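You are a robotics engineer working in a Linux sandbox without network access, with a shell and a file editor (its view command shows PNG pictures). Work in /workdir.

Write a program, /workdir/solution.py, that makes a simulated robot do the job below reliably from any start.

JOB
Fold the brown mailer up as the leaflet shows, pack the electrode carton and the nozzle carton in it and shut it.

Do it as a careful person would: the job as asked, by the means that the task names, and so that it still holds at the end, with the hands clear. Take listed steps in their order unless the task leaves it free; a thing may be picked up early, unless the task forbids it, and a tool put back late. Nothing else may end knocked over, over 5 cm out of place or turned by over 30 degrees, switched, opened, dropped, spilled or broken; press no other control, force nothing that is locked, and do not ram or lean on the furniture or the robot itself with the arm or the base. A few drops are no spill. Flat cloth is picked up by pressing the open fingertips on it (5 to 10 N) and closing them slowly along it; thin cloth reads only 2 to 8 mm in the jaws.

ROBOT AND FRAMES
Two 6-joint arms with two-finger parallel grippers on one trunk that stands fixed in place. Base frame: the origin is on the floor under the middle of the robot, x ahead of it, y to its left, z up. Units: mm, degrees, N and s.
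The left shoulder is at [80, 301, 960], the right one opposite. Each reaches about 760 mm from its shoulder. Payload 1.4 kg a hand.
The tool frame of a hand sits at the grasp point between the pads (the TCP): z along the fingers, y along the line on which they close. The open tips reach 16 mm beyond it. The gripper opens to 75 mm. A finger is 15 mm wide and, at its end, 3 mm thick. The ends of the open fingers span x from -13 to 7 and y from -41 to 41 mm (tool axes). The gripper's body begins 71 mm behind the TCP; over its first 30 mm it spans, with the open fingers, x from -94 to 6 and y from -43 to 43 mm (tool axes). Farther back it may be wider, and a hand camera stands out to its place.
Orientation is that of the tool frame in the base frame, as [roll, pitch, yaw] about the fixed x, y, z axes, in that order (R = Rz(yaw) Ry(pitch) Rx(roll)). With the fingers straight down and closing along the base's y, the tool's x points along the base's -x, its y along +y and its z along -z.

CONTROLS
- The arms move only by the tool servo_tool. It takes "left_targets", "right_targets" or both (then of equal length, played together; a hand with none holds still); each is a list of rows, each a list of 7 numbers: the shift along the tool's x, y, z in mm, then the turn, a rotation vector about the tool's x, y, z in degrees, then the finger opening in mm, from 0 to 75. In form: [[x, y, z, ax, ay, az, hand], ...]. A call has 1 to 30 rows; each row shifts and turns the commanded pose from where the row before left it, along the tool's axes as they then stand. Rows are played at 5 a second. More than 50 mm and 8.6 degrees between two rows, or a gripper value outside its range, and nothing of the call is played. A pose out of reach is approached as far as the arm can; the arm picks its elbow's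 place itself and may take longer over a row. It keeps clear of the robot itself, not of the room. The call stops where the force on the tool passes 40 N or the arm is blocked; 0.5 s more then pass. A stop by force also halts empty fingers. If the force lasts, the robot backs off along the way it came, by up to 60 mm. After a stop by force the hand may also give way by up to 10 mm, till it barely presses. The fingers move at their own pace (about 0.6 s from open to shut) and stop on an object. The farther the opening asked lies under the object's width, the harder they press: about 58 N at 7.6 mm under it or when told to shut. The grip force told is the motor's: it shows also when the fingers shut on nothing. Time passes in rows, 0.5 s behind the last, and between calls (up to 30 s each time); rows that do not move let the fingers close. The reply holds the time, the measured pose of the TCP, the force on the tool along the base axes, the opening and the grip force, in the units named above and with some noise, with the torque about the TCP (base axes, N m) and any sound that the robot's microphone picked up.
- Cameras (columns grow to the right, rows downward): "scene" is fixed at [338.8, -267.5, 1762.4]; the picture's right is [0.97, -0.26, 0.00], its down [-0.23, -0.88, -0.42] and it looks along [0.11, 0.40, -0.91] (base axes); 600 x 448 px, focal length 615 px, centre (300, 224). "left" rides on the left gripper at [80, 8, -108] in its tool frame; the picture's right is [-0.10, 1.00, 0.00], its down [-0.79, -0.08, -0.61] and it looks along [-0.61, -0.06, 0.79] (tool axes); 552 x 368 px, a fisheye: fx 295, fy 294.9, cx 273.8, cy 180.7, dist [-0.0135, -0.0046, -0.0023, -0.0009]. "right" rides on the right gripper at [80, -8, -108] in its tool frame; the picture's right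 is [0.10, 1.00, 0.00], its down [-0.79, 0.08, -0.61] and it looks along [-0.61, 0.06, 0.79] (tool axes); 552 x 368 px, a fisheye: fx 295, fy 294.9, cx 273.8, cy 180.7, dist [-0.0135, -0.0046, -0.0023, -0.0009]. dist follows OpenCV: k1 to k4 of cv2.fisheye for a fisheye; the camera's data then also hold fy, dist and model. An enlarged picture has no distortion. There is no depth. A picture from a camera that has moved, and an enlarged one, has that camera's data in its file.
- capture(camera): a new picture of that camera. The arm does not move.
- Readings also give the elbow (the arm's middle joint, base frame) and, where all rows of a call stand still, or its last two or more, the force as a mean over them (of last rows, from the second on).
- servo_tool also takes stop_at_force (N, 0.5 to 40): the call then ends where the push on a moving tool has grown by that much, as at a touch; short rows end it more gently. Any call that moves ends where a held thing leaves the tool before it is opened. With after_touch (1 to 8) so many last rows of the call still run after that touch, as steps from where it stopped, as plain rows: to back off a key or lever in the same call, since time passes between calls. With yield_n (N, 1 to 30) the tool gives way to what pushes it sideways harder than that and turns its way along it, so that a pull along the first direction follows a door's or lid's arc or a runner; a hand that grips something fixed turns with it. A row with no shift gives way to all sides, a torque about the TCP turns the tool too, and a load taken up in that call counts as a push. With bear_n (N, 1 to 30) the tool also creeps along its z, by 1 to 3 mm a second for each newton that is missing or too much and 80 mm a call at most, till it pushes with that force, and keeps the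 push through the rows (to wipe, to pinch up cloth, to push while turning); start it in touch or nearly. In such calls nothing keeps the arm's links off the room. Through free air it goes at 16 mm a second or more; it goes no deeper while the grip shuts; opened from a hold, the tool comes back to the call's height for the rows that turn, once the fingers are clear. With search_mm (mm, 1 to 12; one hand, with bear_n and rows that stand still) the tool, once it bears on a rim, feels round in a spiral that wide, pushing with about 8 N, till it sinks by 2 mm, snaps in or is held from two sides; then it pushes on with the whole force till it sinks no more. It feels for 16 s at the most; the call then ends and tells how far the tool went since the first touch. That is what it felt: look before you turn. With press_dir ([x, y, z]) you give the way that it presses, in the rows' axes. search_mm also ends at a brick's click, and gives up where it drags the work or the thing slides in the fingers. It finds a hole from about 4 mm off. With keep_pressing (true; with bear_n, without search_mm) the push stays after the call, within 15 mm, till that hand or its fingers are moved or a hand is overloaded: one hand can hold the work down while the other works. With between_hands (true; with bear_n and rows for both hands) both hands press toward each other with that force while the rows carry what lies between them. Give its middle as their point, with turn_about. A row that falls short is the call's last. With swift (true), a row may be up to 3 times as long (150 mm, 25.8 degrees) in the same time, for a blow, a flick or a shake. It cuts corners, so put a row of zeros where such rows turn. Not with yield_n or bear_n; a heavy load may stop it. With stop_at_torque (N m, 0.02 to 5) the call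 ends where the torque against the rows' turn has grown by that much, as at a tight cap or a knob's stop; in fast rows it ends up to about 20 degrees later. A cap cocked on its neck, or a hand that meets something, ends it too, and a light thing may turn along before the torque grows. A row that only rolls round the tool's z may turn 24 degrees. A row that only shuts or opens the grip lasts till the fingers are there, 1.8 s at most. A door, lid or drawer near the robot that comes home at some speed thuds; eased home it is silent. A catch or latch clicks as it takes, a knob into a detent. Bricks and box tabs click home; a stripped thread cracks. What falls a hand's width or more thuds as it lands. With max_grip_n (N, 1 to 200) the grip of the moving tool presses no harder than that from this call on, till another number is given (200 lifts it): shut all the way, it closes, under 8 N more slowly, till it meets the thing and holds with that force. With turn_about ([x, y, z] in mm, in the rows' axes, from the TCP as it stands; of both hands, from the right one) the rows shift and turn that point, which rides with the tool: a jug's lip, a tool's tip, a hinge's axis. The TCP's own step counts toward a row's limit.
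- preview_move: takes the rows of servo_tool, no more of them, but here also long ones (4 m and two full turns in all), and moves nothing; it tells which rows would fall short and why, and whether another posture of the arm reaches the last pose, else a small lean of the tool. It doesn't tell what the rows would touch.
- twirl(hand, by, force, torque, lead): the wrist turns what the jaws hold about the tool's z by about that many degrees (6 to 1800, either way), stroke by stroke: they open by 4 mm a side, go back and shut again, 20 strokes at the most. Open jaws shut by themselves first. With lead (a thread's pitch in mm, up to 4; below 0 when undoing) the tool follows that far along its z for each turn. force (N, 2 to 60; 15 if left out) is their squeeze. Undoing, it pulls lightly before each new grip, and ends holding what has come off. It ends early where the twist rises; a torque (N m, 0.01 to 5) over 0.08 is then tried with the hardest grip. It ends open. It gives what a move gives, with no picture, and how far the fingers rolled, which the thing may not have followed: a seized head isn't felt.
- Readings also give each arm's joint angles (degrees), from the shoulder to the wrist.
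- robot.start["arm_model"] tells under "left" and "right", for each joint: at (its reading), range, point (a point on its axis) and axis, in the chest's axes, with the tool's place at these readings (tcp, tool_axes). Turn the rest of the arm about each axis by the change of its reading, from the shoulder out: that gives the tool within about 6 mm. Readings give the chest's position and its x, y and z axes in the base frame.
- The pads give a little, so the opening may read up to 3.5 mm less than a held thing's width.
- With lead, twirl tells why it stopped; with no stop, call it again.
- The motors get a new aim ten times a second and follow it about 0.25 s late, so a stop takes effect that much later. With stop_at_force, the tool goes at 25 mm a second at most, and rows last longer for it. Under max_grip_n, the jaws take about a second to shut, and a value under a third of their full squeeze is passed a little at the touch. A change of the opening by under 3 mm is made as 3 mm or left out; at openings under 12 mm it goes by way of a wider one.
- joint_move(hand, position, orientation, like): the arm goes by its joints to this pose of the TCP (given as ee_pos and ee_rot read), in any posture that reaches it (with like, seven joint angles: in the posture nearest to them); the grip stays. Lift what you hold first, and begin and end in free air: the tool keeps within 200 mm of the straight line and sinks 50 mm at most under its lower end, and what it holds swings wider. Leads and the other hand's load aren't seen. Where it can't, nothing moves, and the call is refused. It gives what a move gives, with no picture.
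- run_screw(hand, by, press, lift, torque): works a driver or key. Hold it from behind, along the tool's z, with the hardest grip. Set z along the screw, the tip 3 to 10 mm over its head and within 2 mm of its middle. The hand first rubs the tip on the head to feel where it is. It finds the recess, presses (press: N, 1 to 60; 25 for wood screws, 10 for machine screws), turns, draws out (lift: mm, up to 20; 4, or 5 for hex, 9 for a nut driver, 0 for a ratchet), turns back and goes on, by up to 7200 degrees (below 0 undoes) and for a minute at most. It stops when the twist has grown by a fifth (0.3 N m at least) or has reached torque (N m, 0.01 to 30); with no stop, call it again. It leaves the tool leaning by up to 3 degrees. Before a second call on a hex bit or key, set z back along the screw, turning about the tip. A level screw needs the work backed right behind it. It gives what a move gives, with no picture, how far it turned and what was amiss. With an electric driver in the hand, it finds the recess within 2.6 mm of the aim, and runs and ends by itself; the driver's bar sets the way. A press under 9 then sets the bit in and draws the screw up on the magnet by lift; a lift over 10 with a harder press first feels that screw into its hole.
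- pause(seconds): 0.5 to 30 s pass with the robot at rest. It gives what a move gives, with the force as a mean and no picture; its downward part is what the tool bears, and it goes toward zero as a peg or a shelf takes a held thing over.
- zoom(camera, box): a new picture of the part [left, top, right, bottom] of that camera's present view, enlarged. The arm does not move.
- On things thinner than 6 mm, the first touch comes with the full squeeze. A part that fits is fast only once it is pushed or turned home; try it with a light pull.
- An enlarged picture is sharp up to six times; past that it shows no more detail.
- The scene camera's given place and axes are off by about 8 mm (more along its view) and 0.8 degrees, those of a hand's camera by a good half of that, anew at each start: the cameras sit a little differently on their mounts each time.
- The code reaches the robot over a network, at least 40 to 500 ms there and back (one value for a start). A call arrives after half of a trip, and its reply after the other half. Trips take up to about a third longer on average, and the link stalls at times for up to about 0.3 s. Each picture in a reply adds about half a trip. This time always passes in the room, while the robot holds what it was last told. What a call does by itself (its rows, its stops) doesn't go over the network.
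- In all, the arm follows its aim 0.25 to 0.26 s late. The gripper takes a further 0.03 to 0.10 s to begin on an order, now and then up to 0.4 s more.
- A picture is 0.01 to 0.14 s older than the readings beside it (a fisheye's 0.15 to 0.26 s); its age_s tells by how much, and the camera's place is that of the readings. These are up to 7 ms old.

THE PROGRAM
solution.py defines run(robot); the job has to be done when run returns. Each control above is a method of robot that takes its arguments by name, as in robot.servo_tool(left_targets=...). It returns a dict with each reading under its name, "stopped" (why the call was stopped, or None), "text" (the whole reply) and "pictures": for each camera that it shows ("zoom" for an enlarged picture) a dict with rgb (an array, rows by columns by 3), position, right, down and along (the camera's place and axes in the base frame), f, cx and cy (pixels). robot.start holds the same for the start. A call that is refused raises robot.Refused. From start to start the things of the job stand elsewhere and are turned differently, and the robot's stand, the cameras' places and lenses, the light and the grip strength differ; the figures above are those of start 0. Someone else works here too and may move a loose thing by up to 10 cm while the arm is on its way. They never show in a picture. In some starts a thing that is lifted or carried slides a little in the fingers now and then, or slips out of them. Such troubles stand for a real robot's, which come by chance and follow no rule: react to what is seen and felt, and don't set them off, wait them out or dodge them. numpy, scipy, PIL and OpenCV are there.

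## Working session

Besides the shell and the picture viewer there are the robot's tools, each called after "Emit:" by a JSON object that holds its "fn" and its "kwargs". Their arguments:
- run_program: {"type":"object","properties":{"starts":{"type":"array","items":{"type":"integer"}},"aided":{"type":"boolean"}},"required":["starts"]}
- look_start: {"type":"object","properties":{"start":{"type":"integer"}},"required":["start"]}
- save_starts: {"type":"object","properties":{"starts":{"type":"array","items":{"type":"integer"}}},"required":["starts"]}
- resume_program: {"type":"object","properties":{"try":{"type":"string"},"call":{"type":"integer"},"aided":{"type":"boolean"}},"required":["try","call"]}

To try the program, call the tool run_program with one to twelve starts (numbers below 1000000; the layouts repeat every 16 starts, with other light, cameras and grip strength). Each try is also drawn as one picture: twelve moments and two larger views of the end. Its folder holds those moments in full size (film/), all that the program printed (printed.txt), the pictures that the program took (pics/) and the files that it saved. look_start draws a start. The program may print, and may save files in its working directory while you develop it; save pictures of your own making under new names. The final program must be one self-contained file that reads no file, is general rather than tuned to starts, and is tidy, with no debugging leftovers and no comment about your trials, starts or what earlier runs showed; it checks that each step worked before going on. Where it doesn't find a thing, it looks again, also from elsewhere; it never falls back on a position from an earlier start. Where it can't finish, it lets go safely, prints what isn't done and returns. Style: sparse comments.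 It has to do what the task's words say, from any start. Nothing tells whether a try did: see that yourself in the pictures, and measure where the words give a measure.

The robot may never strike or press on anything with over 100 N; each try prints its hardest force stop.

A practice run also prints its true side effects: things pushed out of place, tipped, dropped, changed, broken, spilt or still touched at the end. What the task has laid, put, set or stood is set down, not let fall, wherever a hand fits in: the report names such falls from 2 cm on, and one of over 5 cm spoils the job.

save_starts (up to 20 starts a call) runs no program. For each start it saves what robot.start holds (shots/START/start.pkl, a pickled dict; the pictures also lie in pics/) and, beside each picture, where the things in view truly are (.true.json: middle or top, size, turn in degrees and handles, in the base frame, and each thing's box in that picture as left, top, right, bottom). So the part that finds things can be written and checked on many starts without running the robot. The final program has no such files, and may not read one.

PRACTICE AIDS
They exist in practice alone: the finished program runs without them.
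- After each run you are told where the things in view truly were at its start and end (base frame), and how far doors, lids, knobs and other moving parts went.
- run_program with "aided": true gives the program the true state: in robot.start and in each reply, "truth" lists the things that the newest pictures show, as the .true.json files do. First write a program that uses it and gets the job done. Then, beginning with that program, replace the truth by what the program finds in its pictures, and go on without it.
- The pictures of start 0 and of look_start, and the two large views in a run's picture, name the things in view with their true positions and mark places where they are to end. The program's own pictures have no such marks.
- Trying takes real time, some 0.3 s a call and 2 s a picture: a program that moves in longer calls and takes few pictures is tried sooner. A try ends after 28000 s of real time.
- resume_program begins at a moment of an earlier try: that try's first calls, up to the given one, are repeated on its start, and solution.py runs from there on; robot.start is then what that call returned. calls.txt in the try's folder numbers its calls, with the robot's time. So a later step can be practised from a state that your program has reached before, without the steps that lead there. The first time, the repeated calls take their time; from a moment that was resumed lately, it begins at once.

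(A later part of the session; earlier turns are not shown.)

```bash
cd /workdir; cat src/rig.py; cat dev/lab.py
```

```text
from shapes import *

STIFFNESS = np.array([240, 240, 240, 22, 20, 15.0])
SWEEP = np.array([7, 7, 6, 4, 3.5, 1.8])
OTHER = {'left': 'right', 'right': 'left'}
FINGERS_DOWN = np.diag([-1, 1, -1.0])
PARK = {hand: frame(rot(UP, 25 * s) @ FINGERS_DOWN, (215, 510 * s, 950)) for hand, s in SIDE.items()}


class Trouble(Exception):
    pass


class Way:
    """A pose of the tool, its opening, and the force that it is to exert at a point."""

    def __init__(self, pose, grip, force=None, at=None):
        self.pose, self.grip, self.force = pose, float(np.clip(grip, 0, 75)), force
        self.at = pose[:3, 3] if at is None else at

    def shifted(self, by):
        return Way(frame(None, by) @ self.pose, self.grip, self.force, self.at + by)


def sag(hand, q):
    """How far the joints give, unseen by their motors, under the hand's weight."""
    torque = -9.81 * jacobian(hand, q, apply(fk(hand, q), (-35, 0, -105)))[2]
    return torque * (0, 0.1, 0.1, 0.2, 0.2, 0) + np.tanh(10 * torque) * (0, 0, 0, 0.08, 0.08, 0)


def base_error(errors):
    return frame(None, (400, 0, TABLE)) @ twist(errors[6:12]) @ frame(None, (-400, 0, -TABLE))


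class Arm:
    """Maps between an arm's readings and where it truly is. errors: of its joints, its base, its camera's mount and lens."""

    def __init__(self, hand, start):
        self.hand, self.errors = hand, np.zeros(21)
        self.command, self.grip = read_pose(start, hand), float(start[hand + '_grip_width'])

    def sagged(self, reading):
        q = ik(self.hand, reading)[0]
        return q + sag(self.hand, q)

    def true(self, reading):
        return base_error(self.errors) @ fk(self.hand, self.sagged(reading) + self.errors[:6])

    def joints_for(self, way):
        q = ik(self.hand, inv(base_error(self.errors)) @ way.pose)[0]
        if way.force is not None:
            q = q + np.degrees(jacobian(self.hand, q, way.at)[:3].T @ way.force / STIFFNESS)
        return q - self.errors[:6] - sag(self.hand, q - self.errors[:6])

    def margin(self, way):
        return min(ik(self.hand, way.pose)[1] + 2, joint_margin(self.joints_for(way)))

    def in_reach(self, way):
        """The way, turned a little about its point if the joints' limits call for that."""
        for k in range(8):
            if self.margin(way) > 1:
                if k: log('TURNED', self.hand, 1.5 * k)
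                return way
            way = max((Way(about(way.at, axis, 1.5) @ way.pose, way.grip, way.force, way.at) for axis in BALL), key=self.margin)
        raise Trouble(f'the {self.hand} hand cannot reach {way.at.round()}')


class Rig:
    def __init__(self, robot):
        self.robot, self.last = robot, robot.start
        self.arms = {hand: Arm(hand, robot.start) for hand in HANDS}
        self.things = np.zeros((0, 3))
        self.clicks = 0
        self.random = np.random.default_rng(0)

    def pose(self, hand):
        return self.arms[hand].true(read_pose(self.last, hand))

    def width(self, hand):
        return self.last[hand + '_grip_width']

    def squeeze(self, hand):
        return self.last[hand + '_grasp_force']

    def force(self, hand):
        return np.array(self.last.get(hand + '_mean force', self.last[hand + '_ft_force']), float)

    def resync(self, hand):
        """The command is the measured pose plus the joints' deflection under the measured load."""
        reading = read_pose(self.last, hand)
        q = ik(hand, reading)[0]
        load = np.r_[self.last[hand + '_ft_force'], self.last[hand + '_wrist_torque']] * bool(self.last['stopped'])
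        self.arms[hand].command = fk(hand, q - np.degrees(jacobian(hand, q, reading[:3, 3]).T @ load / STIFFNESS))

    def play(self, tracks, **options):
        """tracks: for each hand one (commanded pose, opening) a row."""
        for first in range(0, len(next(iter(tracks.values()))), 30):
            rows = {}
            for hand, track in tracks.items():
                poses, grips = zip(*track[first:first + 30])
                steps = [untwist(inv(a) @ b).round(4).tolist() for a, b in zip((self.arms[hand].command, *poses), poses)]
                rows[hand + '_targets'] = [[*step, grip] for step, grip in zip(steps, grips)]
            try:
                self.last = self.robot.servo_tool(**rows, **options)
            except self.robot.Refused as refusal:
                raise Trouble(f'a move was refused ({refusal})')
            self.clicks += 'click' in str(self.last.get('heard'))
            for hand, track in tracks.items():
                self.arms[hand].command, self.arms[hand].grip = track[:first + 30][-1]
            for hand in HANDS:
                if self.last['stopped'] or f'{hand} hand out of reach' in self.last['text']:
                    log('INTERRUPTED', self.last['stopped'], [(k, v) for k, v in self.last.items() if 'reach' in k])
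                    self.resync(hand)
            if 'held thing left' in str(self.last['stopped']):
                return
            if self.last['stopped']:
                raise Trouble('a hand has met something in its way')

    def together(self, ways, step=12.0, turn=6.0, hold=0, **options):
        """Straight moves through the ways given for one hand or, in step, for both."""
        tracks = {hand: [(self.arms[hand].command, 0)] for hand in ways}
        for stage in zip(*ways.values()):
            goals = {}
            for hand, way in zip(ways, stage):
                arm = self.arms[hand]
                goals[hand] = (tracks[hand][-1][0], fk(hand, arm.joints_for(arm.in_reach(way))), way.grip)
            moves = np.array([untwist(inv(a) @ b) for a, b, _ in goals.values()]).reshape(-1, 2, 3)
            n = int((np.linalg.norm(moves, axis=2) / (step, turn)).max()) + 1
            for hand, (a, b, grip) in goals.items():
                tracks[hand] += [(between(a, b, (i + 1) / n), grip) for i in range(n)]
        self.play({hand: track[1:] + track[-1:] * hold for hand, track in tracks.items()}, **options)

    def move(self, hand, ways, **options):
        self.together({hand: ways}, **options)

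    def miss(self, hand, way):
        return way.at - apply(self.pose(hand) @ inv(way.pose), way.at)

    def follow(self, ways, extra=None, **options):
        """Moves through ways that are shifted by extra, and returns the shift that would have done better."""
        extra = extra or {hand: np.zeros(3) for hand in ways}
        self.together({hand: [way.shifted(extra[hand]) for way in track] for hand, track in ways.items()}, hold=1, **options)
        return {hand: np.clip(extra[hand] + 0.7 * self.miss(hand, track[-1]), -12, 12) for hand, track in ways.items()}

    def settle(self, ways, axes=(1, 1, 1), within=2.0, tries=3):
        """Makes up for the joints' friction until the hands' working points are where these ways put them."""
        extra = {hand: np.zeros(3) for hand in ways}
        for _ in range(tries):
            errors = {hand: self.miss(hand, way) * axes for hand, way in ways.items()}
            if max(map(np.linalg.norm, errors.values())) < within:
                break
            for hand in ways:
                extra[hand] += np.clip(0.8 * errors[hand], -10, 10)
            self.together({hand: [way.shifted(extra[hand])] for hand, way in ways.items()}, hold=1)
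        return extra

    def ease(self, ways):
        """How far a pose of both hands is from the joints' limits, the shelf and the other arm."""
        q = {hand: ik(hand, way.pose)[0] for hand, way in ways.items()}
        apart = arm_gap('left', q['left'], 75, arm_points('right', q['right'], 75)) if len(q) > 1 else np.inf
        return min(apart, *(min(self.arms[hand].margin(way) * 2, arm_gap(hand, q[hand], 75, SHELF)) for hand, way in ways.items()))

    def obstacles(self, hand):
        other = OTHER[hand]
        q = ik(other, self.pose(other))[0]
        return np.concatenate([self.things, SHELF, arm_points(other, q, self.width(other))])

    def clearance(self, hand, q, grip, points):
        return min(arm_gap(hand, q, grip, points), height_over_table(hand, q, grip))

    def route(self, hand, start, goal, grip, room=16.0):
        """Joint angles to pass on a free way, or None. Near its ends the way may be as tight as they are."""
        points = self.obstacles(hand)
        probes = hand_corners(hand, grip)[::5]
        ends = [(apply(fk(hand, q), probes), self.clearance(hand, q, grip, points) - 2) for q in (start, goal)]

        def clear(q):
            at = apply(fk(hand, q), probes)
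            need = min(room, *(gap + 0.12 * np.linalg.norm(at - end, axis=1).max() for end, gap in ends))
            return self.clearance(hand, q, grip, points) >= need

        def free(a, b):
            n = int(abs(b - a) @ SWEEP / 20) + 2
            return all(clear(a + (b - a) * f) for f in sorted(np.arange(1, n + 1) / n, key=lambda f: (f * 2.618) % 1))

        def nearest(tree, q):
            return min(tree, key=lambda path: abs(path[-1] - q) @ SWEEP)

        trees = [[[start]], [[goal]]]
        path = [start, goal] if free(start, goal) else None
        for attempt in range(0 if path else 700):
            grown, other = trees[attempt % 2], trees[1 - attempt % 2]
            branch = grown[-self.random.integers(1, min(len(grown), 12) + 1)] if attempt % 3 else grown[0]
            pose = fk(hand, branch[-1])
            shift = self.random.normal(25 * UP - 25 * pose[:3, 2], 35) * self.random.uniform(0.4, 1.8)
            aimed = between(pose, fk(hand, other[0][0]), self.random.uniform(0, 0.5) ** 2)
            q, margin = ik(hand, frame(None, shift) @ aimed @ twist(np.r_[0, 0, 0, self.random.normal(0, 7, 3)]))
            if margin > 3 and free(branch[-1], q):
                grown.append(branch + [q])
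                link = nearest(other, q)
                if free(q, link[-1]):
                    path = (grown[-1] + link[::-1])[::1 - 2 * (attempt % 2)]
                    break
        if path is None:
            return None
        stations = [0]
        while stations[-1] < len(path) - 1:
            i = stations[-1]
            stations.append(next(k for k in range(len(path) - 1, i, -1) if k == i + 1 or free(path[i], path[k])))
        return [path[i] for i in stations[1:]]

    def travel(self, hand, pose, grip=None, hold=1):
        arm = self.arms[hand]
        way = arm.in_reach(Way(pose, arm.grip if grip is None else grip))
        if way.grip < arm.grip - 10:
            self.play({hand: [(arm.command, way.grip)]})
        start, goal = ik(hand, self.pose(hand))[0], ik(hand, way.pose)[0]
        stations = self.route(hand, start, goal, max(way.grip, arm.grip))
        if stations is None:
            raise Trouble(f'the {hand} hand has no free way to {pose[:3, 3].round()}')
        q, track = ik(hand, arm.command)[0], []
        for station in stations:
            target = arm.joints_for(Way(fk(hand, station), 0))
            for n in range(1, 80):
                poses = [fk(hand, q + (target - q) * i / n) for i in range(n + 1)]
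                steps = np.array([untwist(inv(a) @ b) for a, b in zip(poses, poses[1:])])
                if (np.linalg.norm(steps.reshape(-1, 2, 3), axis=2) < (42, 8.3)).all():
                    break
            track += [(p, way.grip) for p in poses[1:]]
            q = target
        self.play({hand: track + track[-1:] * hold})
        miss = np.linalg.norm(read_pose(self.last, hand)[:3, 3] - track[-1][0][:3, 3])
        if miss > 20:
            log('DRIFT', hand, miss)
            self.resync(hand)
            raise Trouble(f'the {hand} hand has not got to {pose[:3, 3].round()}')

    def park(self, hand):
        if np.linalg.norm(self.pose(hand)[:3, 3] - PARK[hand][:3, 3]) > 20:
            self.travel(hand, PARK[hand])
import sys,pickle,os,glob,traceback,time
sys.path.insert(0,'/workdir/src')
from fold import *
np.set_printoptions(precision=1,suppress=True,linewidth=170)
def tname(n): return n[13:].replace(' wall top',' top').replace(' wall','').replace('lid wing','wing').replace('tuck flap','tuck').replace('lid tuck','tuck').replace('lid flap','tuck')
def angles(T): return {tname(t['name']):round(t['now'],1) for t in T if 'now' in t}
def thing(T,name): return next((t for t in T if t['name']==name),None)
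PIV={'front':(0,-51.5),'back':(0,51.5),'left outer':(-88.2,0),'right outer':(88.2,0)}
def true_pose(T):
    m=thing(T,'brown mailer')
    if not m: return None
    A=[(0,0)]; B=[m['centre'][:2]]
    for t in T:
        if 'pivot' in t and tname(t['name']) in PIV: A.append(PIV[tname(t['name'])]); B.append(t['pivot'][:2])
    A,B=np.array(A,float),np.array(B,float); a,b=A-A.mean(0),B-B.mean(0); w=60**2
    yaw=np.degrees(np.arctan2((a[:,0]*b[:,1]-a[:,1]*b[:,0]).sum()+w*sin(m['yaw']),(a*b).sum()+w*cos(m['yaw'])))
    return planar(*(B.mean(0)-rot(UP,yaw)[:2,:2]@A.mean(0)),yaw)
def ab(k): return k.replace('left ','L').replace('right ','R').replace('front ear','fe').replace('back ear','be')
def lean(r): return {k:v for k,v in r.items() if k!='pictures'}
class Count:
    def __init__(s,robot,n=0): s.r=robot; s.n=n; s.start=robot.start; s.Refused=robot.Refused; s.truth={}
    def __getattr__(s,k):
        f=getattr(s.r,k)
        def g(**a):
            r=f(**a); s.n+=1; J=s.__dict__.get('J')
            if k not in('capture','zoom'): s.truth={}
            s.truth.update({t['name']:t for t in r.get('truth',[])})
            if J is not None and type(s.r).__name__!='Fake':
                with open('states.pkl','ab') as fh: pickle.dump(J.state(lean(r if 'left_ee_pos' in r else J.rig.last)),fh)
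            return r
        return g
class Lab(Folder):
    G=np.eye(4); abort=[]
    def state(s,last): return dict(arms=s.rig.arms,pose=s.pose,folds=s.folds,n=s.rig.robot.n,checked=s.checked,home=s.home,seen=s.seen,last=last,x=s.eyes.x,casts=s.eyes.casts,cartons=s.cartons,G=s.G,edge=s.edge,foot=s.fixtures[s.fixtures[:,2]==TABLE].astype('i2'))
    def T(s): return list(s.rig.robot.truth.values())
    def show(s,tag,h,off=TIPS):
        r=s.rig.last; T=r.get('truth',[]); m=thing(T,'brown mailer'); a=angles(T)
        ch={ab(k):v for k,v in a.items() if abs(v-s.seen.get(k,0))>.9}; s.seen.update({k:v for k,v in a.items() if ab(k) in ch})
        P=''
        if m: d=inv(s.pose)@s.G@true_pose(T); P='%d,%d/%d/%d'%(*d[:2,3].round(),round(yaw_of(d)),m['tilt'])
        extra=[f'{k}={v}' for k,v in r.items() if 'sound' in k or 'heard' in k or 'click' in k]
        print(s.rig.robot.n,tag,h[0],s.where(h,off).round().astype(int),(s.rig.force(h)@s.pose[:3,:3]).round().astype(int),'g%.1f/%d'%(s.rig.width(h),s.rig.squeeze(h)),P if P!=s.seen.get('P') else '',' '.join(f'{k}={v}' for k,v in ch.items()),*extra); s.seen['P']=P
        key=sys._getframe(1).f_code.co_name+':'+tag
        if key in s.abort: s.abort.remove(key); raise Trouble('ABORT '+key)
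        if 'drop:'+tag in s.abort and key.startswith('put_in'): s.abort.remove('drop:'+tag); s.rig.move(h,[Way(s.rig.pose(h),60)],hold=3)
    def put_in(s,name,y,*a):
        if name=='electrode' and 'x' in s.abort:
            s.abort.remove('x'); pick=s.pick
            def off(n,holds):
                p,h=pick(n,[h@frame(None,(13,0,0)) for h in holds]); return p@frame(None,(13,0,0)),h
            s.pick=off; Folder.put_in(s,name,y,*a); del s.pick
        else: Folder.put_in(s,name,y,*a)
    def nudge(s,h):
        if 'nonudge' in s.abort: s.abort.remove('nonudge'); return s.let_go(h,(0,-10,60))
        if 'far' not in s.abort: return Folder.nudge(s,h)
        s.abort.remove('far'); way=s.way; s.way=lambda ax,p,g,*a,**k: way(ax,np.add(p,(0,-3*(g>30),0)),g+7*(g>30),*a,**k); Folder.nudge(s,h); del s.way
    def dump(s,name,d):
        with open(name+'.pkl','ab') as fh: pickle.dump(d,fh)
    def survey(s,sights):
        v=Folder.survey(s,sights); s.eyes.take('scene'); P=true_pose(s.T())
        if P is not None: s.G=s.pose@inv(P)
        print(s.rig.robot.n,'SURVEY',len(v),len(s.eyes.sights),s.pose[:2,3],round(yaw_of(s.pose),1),'t',s.rig.last['t']); pickle.dump(dict(sights=s.eyes.sights,tips=s.eyes.tips,blanks=s.eyes.blanks,x=s.eyes.x),open('eyes.pkl','wb'))
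        return v
    def views(s,*a):
        v=Folder.views(s,*a); s.kept=[(w.shot.picture,w.pose,w.shot.camera(s.eyes.errors(w.shot.name))[2],np.packbits(w.open>0),s.eyes.casts[w.shot.name],w.shot.name) for w in v]; return v
    def look(s,hands=(),sight=None,moved=4.0,loose=(),least=.6):
        before=s.pose,dict(s.folds); checked=dict(s.checked); tag=sys._getframe(1).f_code.co_name; import bench
        def spy(*a): s.fit=fit_mailer(*a); return s.fit
        bench.fit_mailer=spy; s.fit=None
        try: return Folder.look(s,hands,sight,moved,loose,least)
        finally:
            if s.fit:
                fit=s.fit; T=s.T(); P=true_pose(T); A=angles(T); pose,F=fit.state(); txt=''
                s.dump('looks',dict(n=s.rig.robot.n,tag=tag,views=s.kept,before=before,checked=checked,loose=dict(loose),moved=moved,pose=None if P is None else s.G@P,folds=A,T=T,G=s.G))
                if P is not None: d=inv(s.G@P)@pose; txt='err %.1f,%.1f/%.1f'%(*d[:2,3],yaw_of(d))
                for k,v in A.items():
                    e=F.get(k,0)-v; b=s.folds.get(k,0)-v
                    if abs(e)>6 or abs(b)>6 or k in loose or abs(before[1].get(k,0)-checked.get(k,0))>25: txt+=f' {ab(k)}={v:.0f}'+(f'({e:+.0f})' if abs(e)>2 else '')
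                print(s.rig.robot.n,'LOOK',tag,len(fit.views),'sup %.2f/%d'%(fit.support(),fit.met.sum()),txt,'t',round(s.rig.last['t']))
    def show_found(s,name,found):
        t=thing(s.T(),name+' carton'); c=apply(inv(s.pose)@s.G,t['centre']) if t else np.zeros(3)
        if found[0][1]>.3 or abs(c[0])<80 and t: print('INSIDE',name,c.round(),t and (round(wrap(t['yaw']-yaw_of(s.pose),180)),t['tilt']),*['%s %.2f'%(((inv(s.pose)@p)[:2,3]-c[:2]).round(),sc) for p,sc in found])
    def spot_carton(s,name,view,*a):
        ok=Folder.spot_carton(s,name,view,*a); t=thing(s.T(),name+' carton'); txt=''
        if ok and t: d=inv(s.G@planar(*t['centre'][:2],t['yaw']))@s.cartons[name]; txt='%.1f,%.1f/%.0f'%(*d[:2,3],wrap(yaw_of(d),180))
        print(s.rig.robot.n,'SPOT',name,view.shot.name,ok,txt); return ok
    def drag(s,path,holds):
        print('DRAG',[(p[:2,3].round().tolist(),round(yaw_of(p))) for p in (path[0],path[-1])],[h[0].tolist() for h in holds.values()]); Folder.drag(s,path,holds)
    def cartons_now(s):
        for n in CARTONS:
            t=thing(s.T(),n+' carton')
            if t: print('CARTON',n,apply(inv(s.pose)@s.G,t['centre']),round(wrap(t['yaw']-yaw_of(s.pose),180)),t['tilt'])
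def begin(robot,state=None,cls=Lab):
    robot=Count(robot,0)
    if state:
        fh=open(glob.glob(f'/workdir/runs/{state[0]:03d}_start{state[1]}')[0]+'/states.pkl','rb')
        while True:
            d=pickle.load(fh)
            if d['n']==state[2]: break
        first=pickle.load(open(glob.glob(f'/workdir/runs/{state[0]:03d}_start{state[1]}')[0]+'/first.pkl','rb')); robot.start={**d['last'],'pictures':first}
    pickle.dump(robot.start['pictures'],open('first.pkl','wb'))
    J=cls(Rig(robot)); J.seen={}
    if state:
        J.rig.arms=d['arms']; J.pose=d['pose']; J.folds=d['folds']; robot.n=d['n']; J.seen=d['seen']; J.eyes.x=d['x']; J.eyes.casts=d['casts']; J.cartons=d['cartons']; J.G=d['G']; J.checked=d.get('checked',dict(d['folds'])); J.home=d.get('home'); J.edge=d['edge']
        J.fixtures=np.concatenate([d['foot']+np.array((0.25*z,0,z)) for z in range(0,251,25)])
        if d['last']['stopped']:
            for h in HANDS: J.rig.resync(h)
        if type(robot.r).__name__=='Fake': robot.r.place(J)
    robot.J=J
    if type(robot.r).__name__=='Fake': robot.r.J=J
    return J

def start_number(robot):
    M={0: [453, 150], 1: [435, -82], 2: [494, 38], 3: [460, 28], 4: [472, 30], 5: [306, 29], 6: [417, -25], 7: [483, 33], 8: [318, 148], 9: [399, -125], 10: [491, 46], 11: [367, -92], 12: [420, 16], 13: [407, 25], 14: [374, 60], 15: [372, -27]}; m=thing(robot.start.get('truth',[]),'brown mailer')
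    return m and min(M,key=lambda k: np.hypot(*np.subtract(M[k],m['centre'][:2])))
def attempt(robot,steps=slice(None),state=None,abort={}):
    out=sys.stdout; sys.stdout=open('log.txt','w',buffering=1); J=begin(robot,state); done='done'
    J.abort=list(abort.get(start_number(robot),())); print('ABORTS',J.abort)
    try:
        if callable(steps): steps(J)
        else:
            for k,(what,*step) in list(enumerate(J.steps()))[steps]:
                print('==',k,what,J.rig.robot.n); J.achieve(*step)
            J.withdraw()
    except Exception as e:
        print(traceback.format_exc()); done=traceback.format_exc().strip().split('\n')[-1]
    sys.stdout=out; print(done,J.rig.robot.n,round(J.rig.last['t']),*[l for l in open('log.txt').read().split('\n') if l.startswith('Looking')])
```

```bash
cd /workdir; cat src/shapes.py src/eyes.py
```

```text
from kin import *
import cv2
from scipy.spatial import ConvexHull

# The blank's frame: origin under the middle of its floor, x along the long side, y toward the lid.
CARD = 3.0
EAR = [(85, 55.2), (129, 55.2), (132.7, 59), (132.7, 93), (108, 107.4), (85, 109.3)]
WING = [(76.8, 113.5), (86, 115), (95, 119), (104, 125.5), (113, 135.5), (121, 146), (127.7, 156.5),
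        (127.7, 187), (76.8, 204.7)]
INNER = [(154, -49), (211.7, -46), (211.7, -10), (214.7, -8), (214.7, 8), (211.7, 10), (211.7, 46), (154, 49)]
END = {1: 'right', -1: 'left'}


def mirrored(half):
    return half + [(-x, y) for x, y in half[::-1]]


def make_panels():
    """name: (parent, a point of its crease, the crease's axis, outline in the flat blank), parents first."""
    panels = {
        'floor': (None, None, None, mirrored([(88.3, -51.5), (88.3, 51.5)])),
        'front': ('floor', (0, -51.5), (-1, 0),
                  mirrored([(3, -100.7), (8.5, -104.5), (11, -111), (85, -111), (85, -51.5)])),
        'back': ('floor', (0, 51.5), (1, 0), mirrored([(85, 51.5), (85, 109.8)])),
        'lid': ('back', (0, 109.8), (1, 0), mirrored([(76.8, 109.8), (76.8, 210)])),
        'tuck': ('lid', (0, 210), (1, 0),
                 mirrored([(73, 210), (73, 241), (71.4, 249), (66.8, 256), (60, 260.6), (52, 262.2)])),
    }
    for s, end in END.items():
        for name, parent, x, outline in (
                ('front ear', 'front', 85, [(x, -y) for x, y in EAR[::-1]]),
                ('back ear', 'back', 85, EAR),
                ('wing', 'lid', 76.8, WING),
                ('outer', 'floor', 88.3, [(88.3, -53.3), (147.3, -53.3), (147.3, 53.3), (88.3, 53.3)]),
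                ('top', end + ' outer', 147.3, [(147.3, -49.3), (154, -49), (154, 49), (147.3, 49.3)]),
                ('inner', end + ' top', 154, INNER)):
            panels[f'{end} {name}'] = (parent, (s * x, 0), (0, -s), [(s * a, b) for a, b in outline][::s])
    return {k: (p, c, a, np.array(o, float)) for k, (p, c, a, o) in panels.items()}


PANELS = make_panels()


def panel_frames(pose, folds):
    """Where each panel's flat-blank coordinates lie once the creases are folded by these angles."""
    out = {}
    for name, (parent, crease, axis, _) in PANELS.items():
        out[name] = pose if parent is None else out[parent] @ about((*crease, CARD / 2), (*axis, 0), folds.get(name, 0))
    return out


def level(points, z):
    return np.column_stack([points, np.full(len(points), float(z))])


def fill(outline, step):
    """Points on and inside a polygon."""
    rim = [a + (b - a) * f for a, b in zip(outline, np.roll(outline, -1, 0))
           for f in np.arange(0, 1, 1 / np.ceil(np.linalg.norm(b - a) / step))]
    lo, hi = outline.min(0), outline.max(0)
    grid = np.mgrid[lo[0]:hi[0]:step, lo[1]:hi[1]:step].reshape(2, -1).T
    contour = outline.astype(np.float32)
    return np.array(rim + [p for p in grid if cv2.pointPolygonTest(contour, tuple(p), True) > step / 3])


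PANEL_POINTS = {name: level(fill(p[3], 7.0), CARD / 2) for name, p in PANELS.items()}


def mailer_points(pose, folds):
    return np.concatenate([apply(t, PANEL_POINTS[name]) for name, t in panel_frames(pose, folds).items()])


def block(x0, x1, y0, y1, z0, z1):
    return np.array([(x, y, z) for x in (x0, x1) for y in (y0, y1) for z in (z0, z1)], float)


def faces(corners):
    return np.unique(ConvexHull(corners).equations.round(5), axis=0)


def shell(x0, x1, y0, y1, z0, z1, step):
    """Points on the faces of a block."""
    axes = [np.linspace(a, b, int((b - a) / step) + 2) for a, b in ((x0, x1), (y0, y1), (z0, z1))]
    p = np.stack(np.meshgrid(*axes), -1).reshape(-1, 3)
    return p[((p == (x0, y0, z0)) | (p == (x1, y1, z1))).any(1)]


TIP = 16.0
FINGER_RINGS = [block(x, 6.5, 0, thick, z, z) for z, x, thick in
                ((TIP, -5.5, 3), (-7, -28, 6), (-29, -53, 14), (-54, -94, 24), (-71, -94, 24))]
FINGER = [np.concatenate(pair) for pair in zip(FINGER_RINGS, FINGER_RINGS[1:])]
BODY = {hand: [block(-94, 6, -43, 43, -95, -71), block(-94, -74, -15, 15, -125, -95),
               block(-20, 80, 8 * s - 5, 8 * s + 5, -127, -117), block(70, 101, 8 * s - 15, 8 * s + 15, -137, -100)]
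        for hand, s in SIDE.items()}
FINGER_FACES = [faces(part) for part in FINGER]
BODY_FACES = {hand: [faces(part) for part in parts] for hand, parts in BODY.items()}
SHELF = np.r_[shell(60, 160, -410, 410, 830, 893, 20), shell(-60, 20, -120, 120, 893, 1300, 60)]


def links(hand, q):
    """The tool's pose and the arm behind the gripper as capsules (end, end, radius)."""
    tool, p, a = fk(hand, q, True)
    wrist = apply(tool, (-44, 0, -166.3))
    ahead = a[4] * SIDE[hand]
    knee = p[2] + 50 * unit(np.cross(p[3] - p[2], a[2]))
    return tool, [(apply(tool, (-44, 0, -115)), wrist, 31), (wrist, wrist + 70 * ahead, 34),
                  (p[3] - 15 * a[3], p[3] + 15 * a[3], 38), (p[3], wrist + 55 * ahead, 25), (knee, p[3], 38),
                  (p[2] - 20 * a[2], p[2] + 20 * a[2], 52)]


def finger_gap(tool, grip, points):
    local = (points - tool[:3, 3]) @ tool[:3, :3]
    local[:, 1] = abs(local[:, 1]) - grip / 2
    return np.min([(local @ f[:, :3].T + f[:, 3]).max(1) for f in FINGER_FACES], 0)


def arm_gap(hand, q, grip, points):
    """The least distance between an arm and some points, below zero where they lie inside it."""
    tool, capsules = links(hand, q)
    gap = np.inf
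    for a, b, radius in capsules:
        along = np.clip((points - a) @ (b - a) / ((b - a) @ (b - a)), 0, 1)
        gap = min(gap, np.linalg.norm(points - a - along[:, None] * (b - a), axis=1).min() - radius)
    local = (points - tool[:3, 3]) @ tool[:3, :3]
    near = (abs(local - (0, 0, -60)) < (150, 110, 130)).all(1)
    if near.any():
        gap = min(gap, finger_gap(tool, grip, points[near]).min(),
                  *((local[near] @ f[:, :3].T + f[:, 3]).max(1).min() for f in BODY_FACES[hand]))
    return min(gap, 50.0)


def hand_corners(hand, grip):
    finger = np.concatenate(FINGER_RINGS)[::2] + (0, grip / 2, 0)
    return np.concatenate([finger, finger * (1, -1, 1)] + BODY[hand])


def height_over_table(hand, q, grip):
    tool, capsules = links(hand, q)
    return min(apply(tool, hand_corners(hand, grip))[:, 2].min(), *(min(a[2], b[2]) - r for a, b, r in capsules)) - TABLE


BALL = np.array([unit(v) for v in np.mgrid[-1:2, -1:2, -1:2].reshape(3, -1).T if v.any()])


def arm_points(hand, q, grip):
    """Points that outline an arm."""
    tool, capsules = links(hand, q)
    corners = hand_corners(hand, grip)
    halfway = [(corners[:-k] + corners[k:]) / 2 for k in (1, 2, 4)]
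    balls = [a + (b - a) * f + r * BALL for a, b, r in capsules
             for f in np.linspace(0, 1, int(np.linalg.norm(b - a) / 35) + 2)]
    return np.concatenate([apply(tool, np.concatenate([corners] + halfway))] + balls)
from see import *

CAMERAS = (*HANDS, 'scene')
HAND_SLACK = np.r_[[2.0] * 6, 3, 3, 3, 0.3, 0.7, 0.3, 3, 3, 4.5, 0.35, 0.35, 0.35, 0.3, 2, 2]
ERROR_SLACK = np.r_[HAND_SLACK, HAND_SLACK, [0.001] * 12, 8, 8, 10, 0.9, 0.9, 0.9, 0.3, 0.001, 0.001]
SHAKE = np.array([0.5, 0.5, 0.5, 0.07, 0.07, 0.07])
APEXES = np.array([(6.5, -39, TIP), (6.5, 39, TIP)])
FISHEYE_GAIN, EDGE_BIAS = 0.7, -0.26


class Shot:
    """A picture, and how the arm that carries its camera stood."""

    def __init__(self, rig, name, picture):
        self.name, self.picture, self.mount = name, picture, camera_pose(picture)
        if name in HANDS:
            reading = read_pose(rig.last, name)
            self.q, self.mount = rig.arms[name].sagged(reading), inv(reading) @ self.mount

    def tool(self, errors):
        return base_error(errors) @ fk(self.name, self.q + errors[:6]) if self.name in HANDS else np.eye(4)

    def camera(self, errors):
        lens = errors[18:21] + (FISHEYE_GAIN * (self.name in HANDS), 0, 0)
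        return self.picture, self.tool(errors) @ self.mount @ twist(errors[12:18]), lens


class Eyes:
    """Takes pictures, and learns from sights of the flat blank how the arms and cameras are off."""

    def __init__(self, rig):
        self.rig, self.casts, self.sights, self.tips, self.blanks = rig, {}, [], {}, []
        self.x = np.zeros(63)

    def errors(self, name):
        return self.x[21 * CAMERAS.index(name):][:21]

    def take(self, name, points=None):
        """A new view; of the scene camera, enlarged round these points if any are given."""
        robot = self.rig.robot
        if name == 'scene' and points is not None:
            picture = robot.start['pictures'][name]
            uv = Camera(*Shot(self.rig, name, picture).camera(self.errors(name))).project(points)
            size = np.array(picture['rgb'].shape[1::-1])
            low = np.clip(uv.min(0) - 12, 0, size - 80)
            high = np.clip(uv.max(0) + 12, low + 80, size)
            picture = robot.zoom(camera=name, box=np.r_[low, high].astype(int).tolist())['pictures']['zoom']
        else:
            picture = robot.capture(camera=name)['pictures'][name]
        return self.view(Shot(self.rig, name, picture))

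    def view(self, shot):
        rig = self.rig
        arms = [part for hand in HANDS for part in arm_parts(hand, ik(hand, rig.pose(hand))[0], rig.width(hand), hand != shot.name)]
        view = View(*shot.camera(self.errors(shot.name)), SHELF_PARTS + arms)
        view.shot = shot
        if self.casts.get(shot.name) is None:
            self.casts[shot.name] = table_cast(view)
        view.balance(np.zeros(3) if self.casts[shot.name] is None else self.casts[shot.name])
        return view

    def renewed(self, view):
        Camera.__init__(view, *view.shot.camera(self.errors(view.shot.name)))
        return view

    def blank(self, index=-1, x=None):
        index %= len(self.blanks)
        return self.blanks[index] @ planar(*(self.x[63 + 3 * index:][:3] if x is None else x), 0)

    def new_blank(self, pose):
        self.blanks.append(pose)
        self.x = np.r_[self.x, 0, 0, 0]

    def learn(self, view):
        """Takes in a view of the newest blank, if its outline shows there."""
        known = sum(shot.name == view.shot.name for shot, *_ in self.sights)
        slack = np.array([22, 22, 10, 2.5, 2.5, 3])
        for scale in (0.3, 1, 1.6)[known < 2:]:
            fit = Fit([view], self.blank(), {}, scale * slack, {}).search().refine()
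            fit = Fit([view], fit.state()[0], {}, slack, {}).refine((3,))
            if fit.support() > 0.72 and fit.met.sum() > 70:
                self.sights.append((view.shot, len(self.blanks) - 1, fit.local[fit.met], fit.normal[fit.met], fit.edge[fit.met]))
                self.solve()
                return True
        return False

    def learn_tips(self, views):
        shot = views[0].shot
        self.tips[shot.name] = find_tips(views, Camera(shot.picture, shot.mount).project(APEXES))
        self.solve()

    def misses(self, sight, z):
        shot, index, local, normal, edge = sight
        uv = Camera(*shot.camera(z)).project(apply(self.blank(index, z[21:]), local))
        return ((uv - edge) * normal).sum(1) + EDGE_BIAS

    def tip_misses(self, shot, z):
        return (Camera(*shot.camera(z)).project(apply(shot.tool(z), APEXES)) - self.tips[shot.name]).ravel() / 1.5

    def solve(self):
        slack = np.r_[ERROR_SLACK, [30, 30, 4] * len(self.blanks)]
        for _ in range(2):
            certainty, pull = np.diag(slack ** -2.0), -self.x / slack ** 2
            for sight in self.sights:
                shot, index = sight[:2]
                used = np.r_[21 * CAMERAS.index(shot.name) + np.arange(21), 63 + 3 * index + np.arange(3)]
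                for misses, subject, shaken in [(self.misses, sight, 1)] + [(self.tip_misses, shot, 0)] * (shot.name in self.tips):
                    miss = misses(subject, self.x[used])
                    slopes = np.array([misses(subject, self.x[used] + d) - miss for d in 0.01 * np.eye(24)]).T / 0.01
                    own = slopes[:, 12:18] * SHAKE * shaken
                    weighed = slopes.T - slopes.T @ own @ np.linalg.solve(own.T @ own + np.eye(6), own.T)
                    certainty[np.ix_(used, used)] += weighed @ slopes
                    pull[used] -= weighed @ miss
            self.x = self.x + np.linalg.solve(certainty, pull)
        for hand, arm in self.rig.arms.items():
            arm.errors = self.errors(hand)
```

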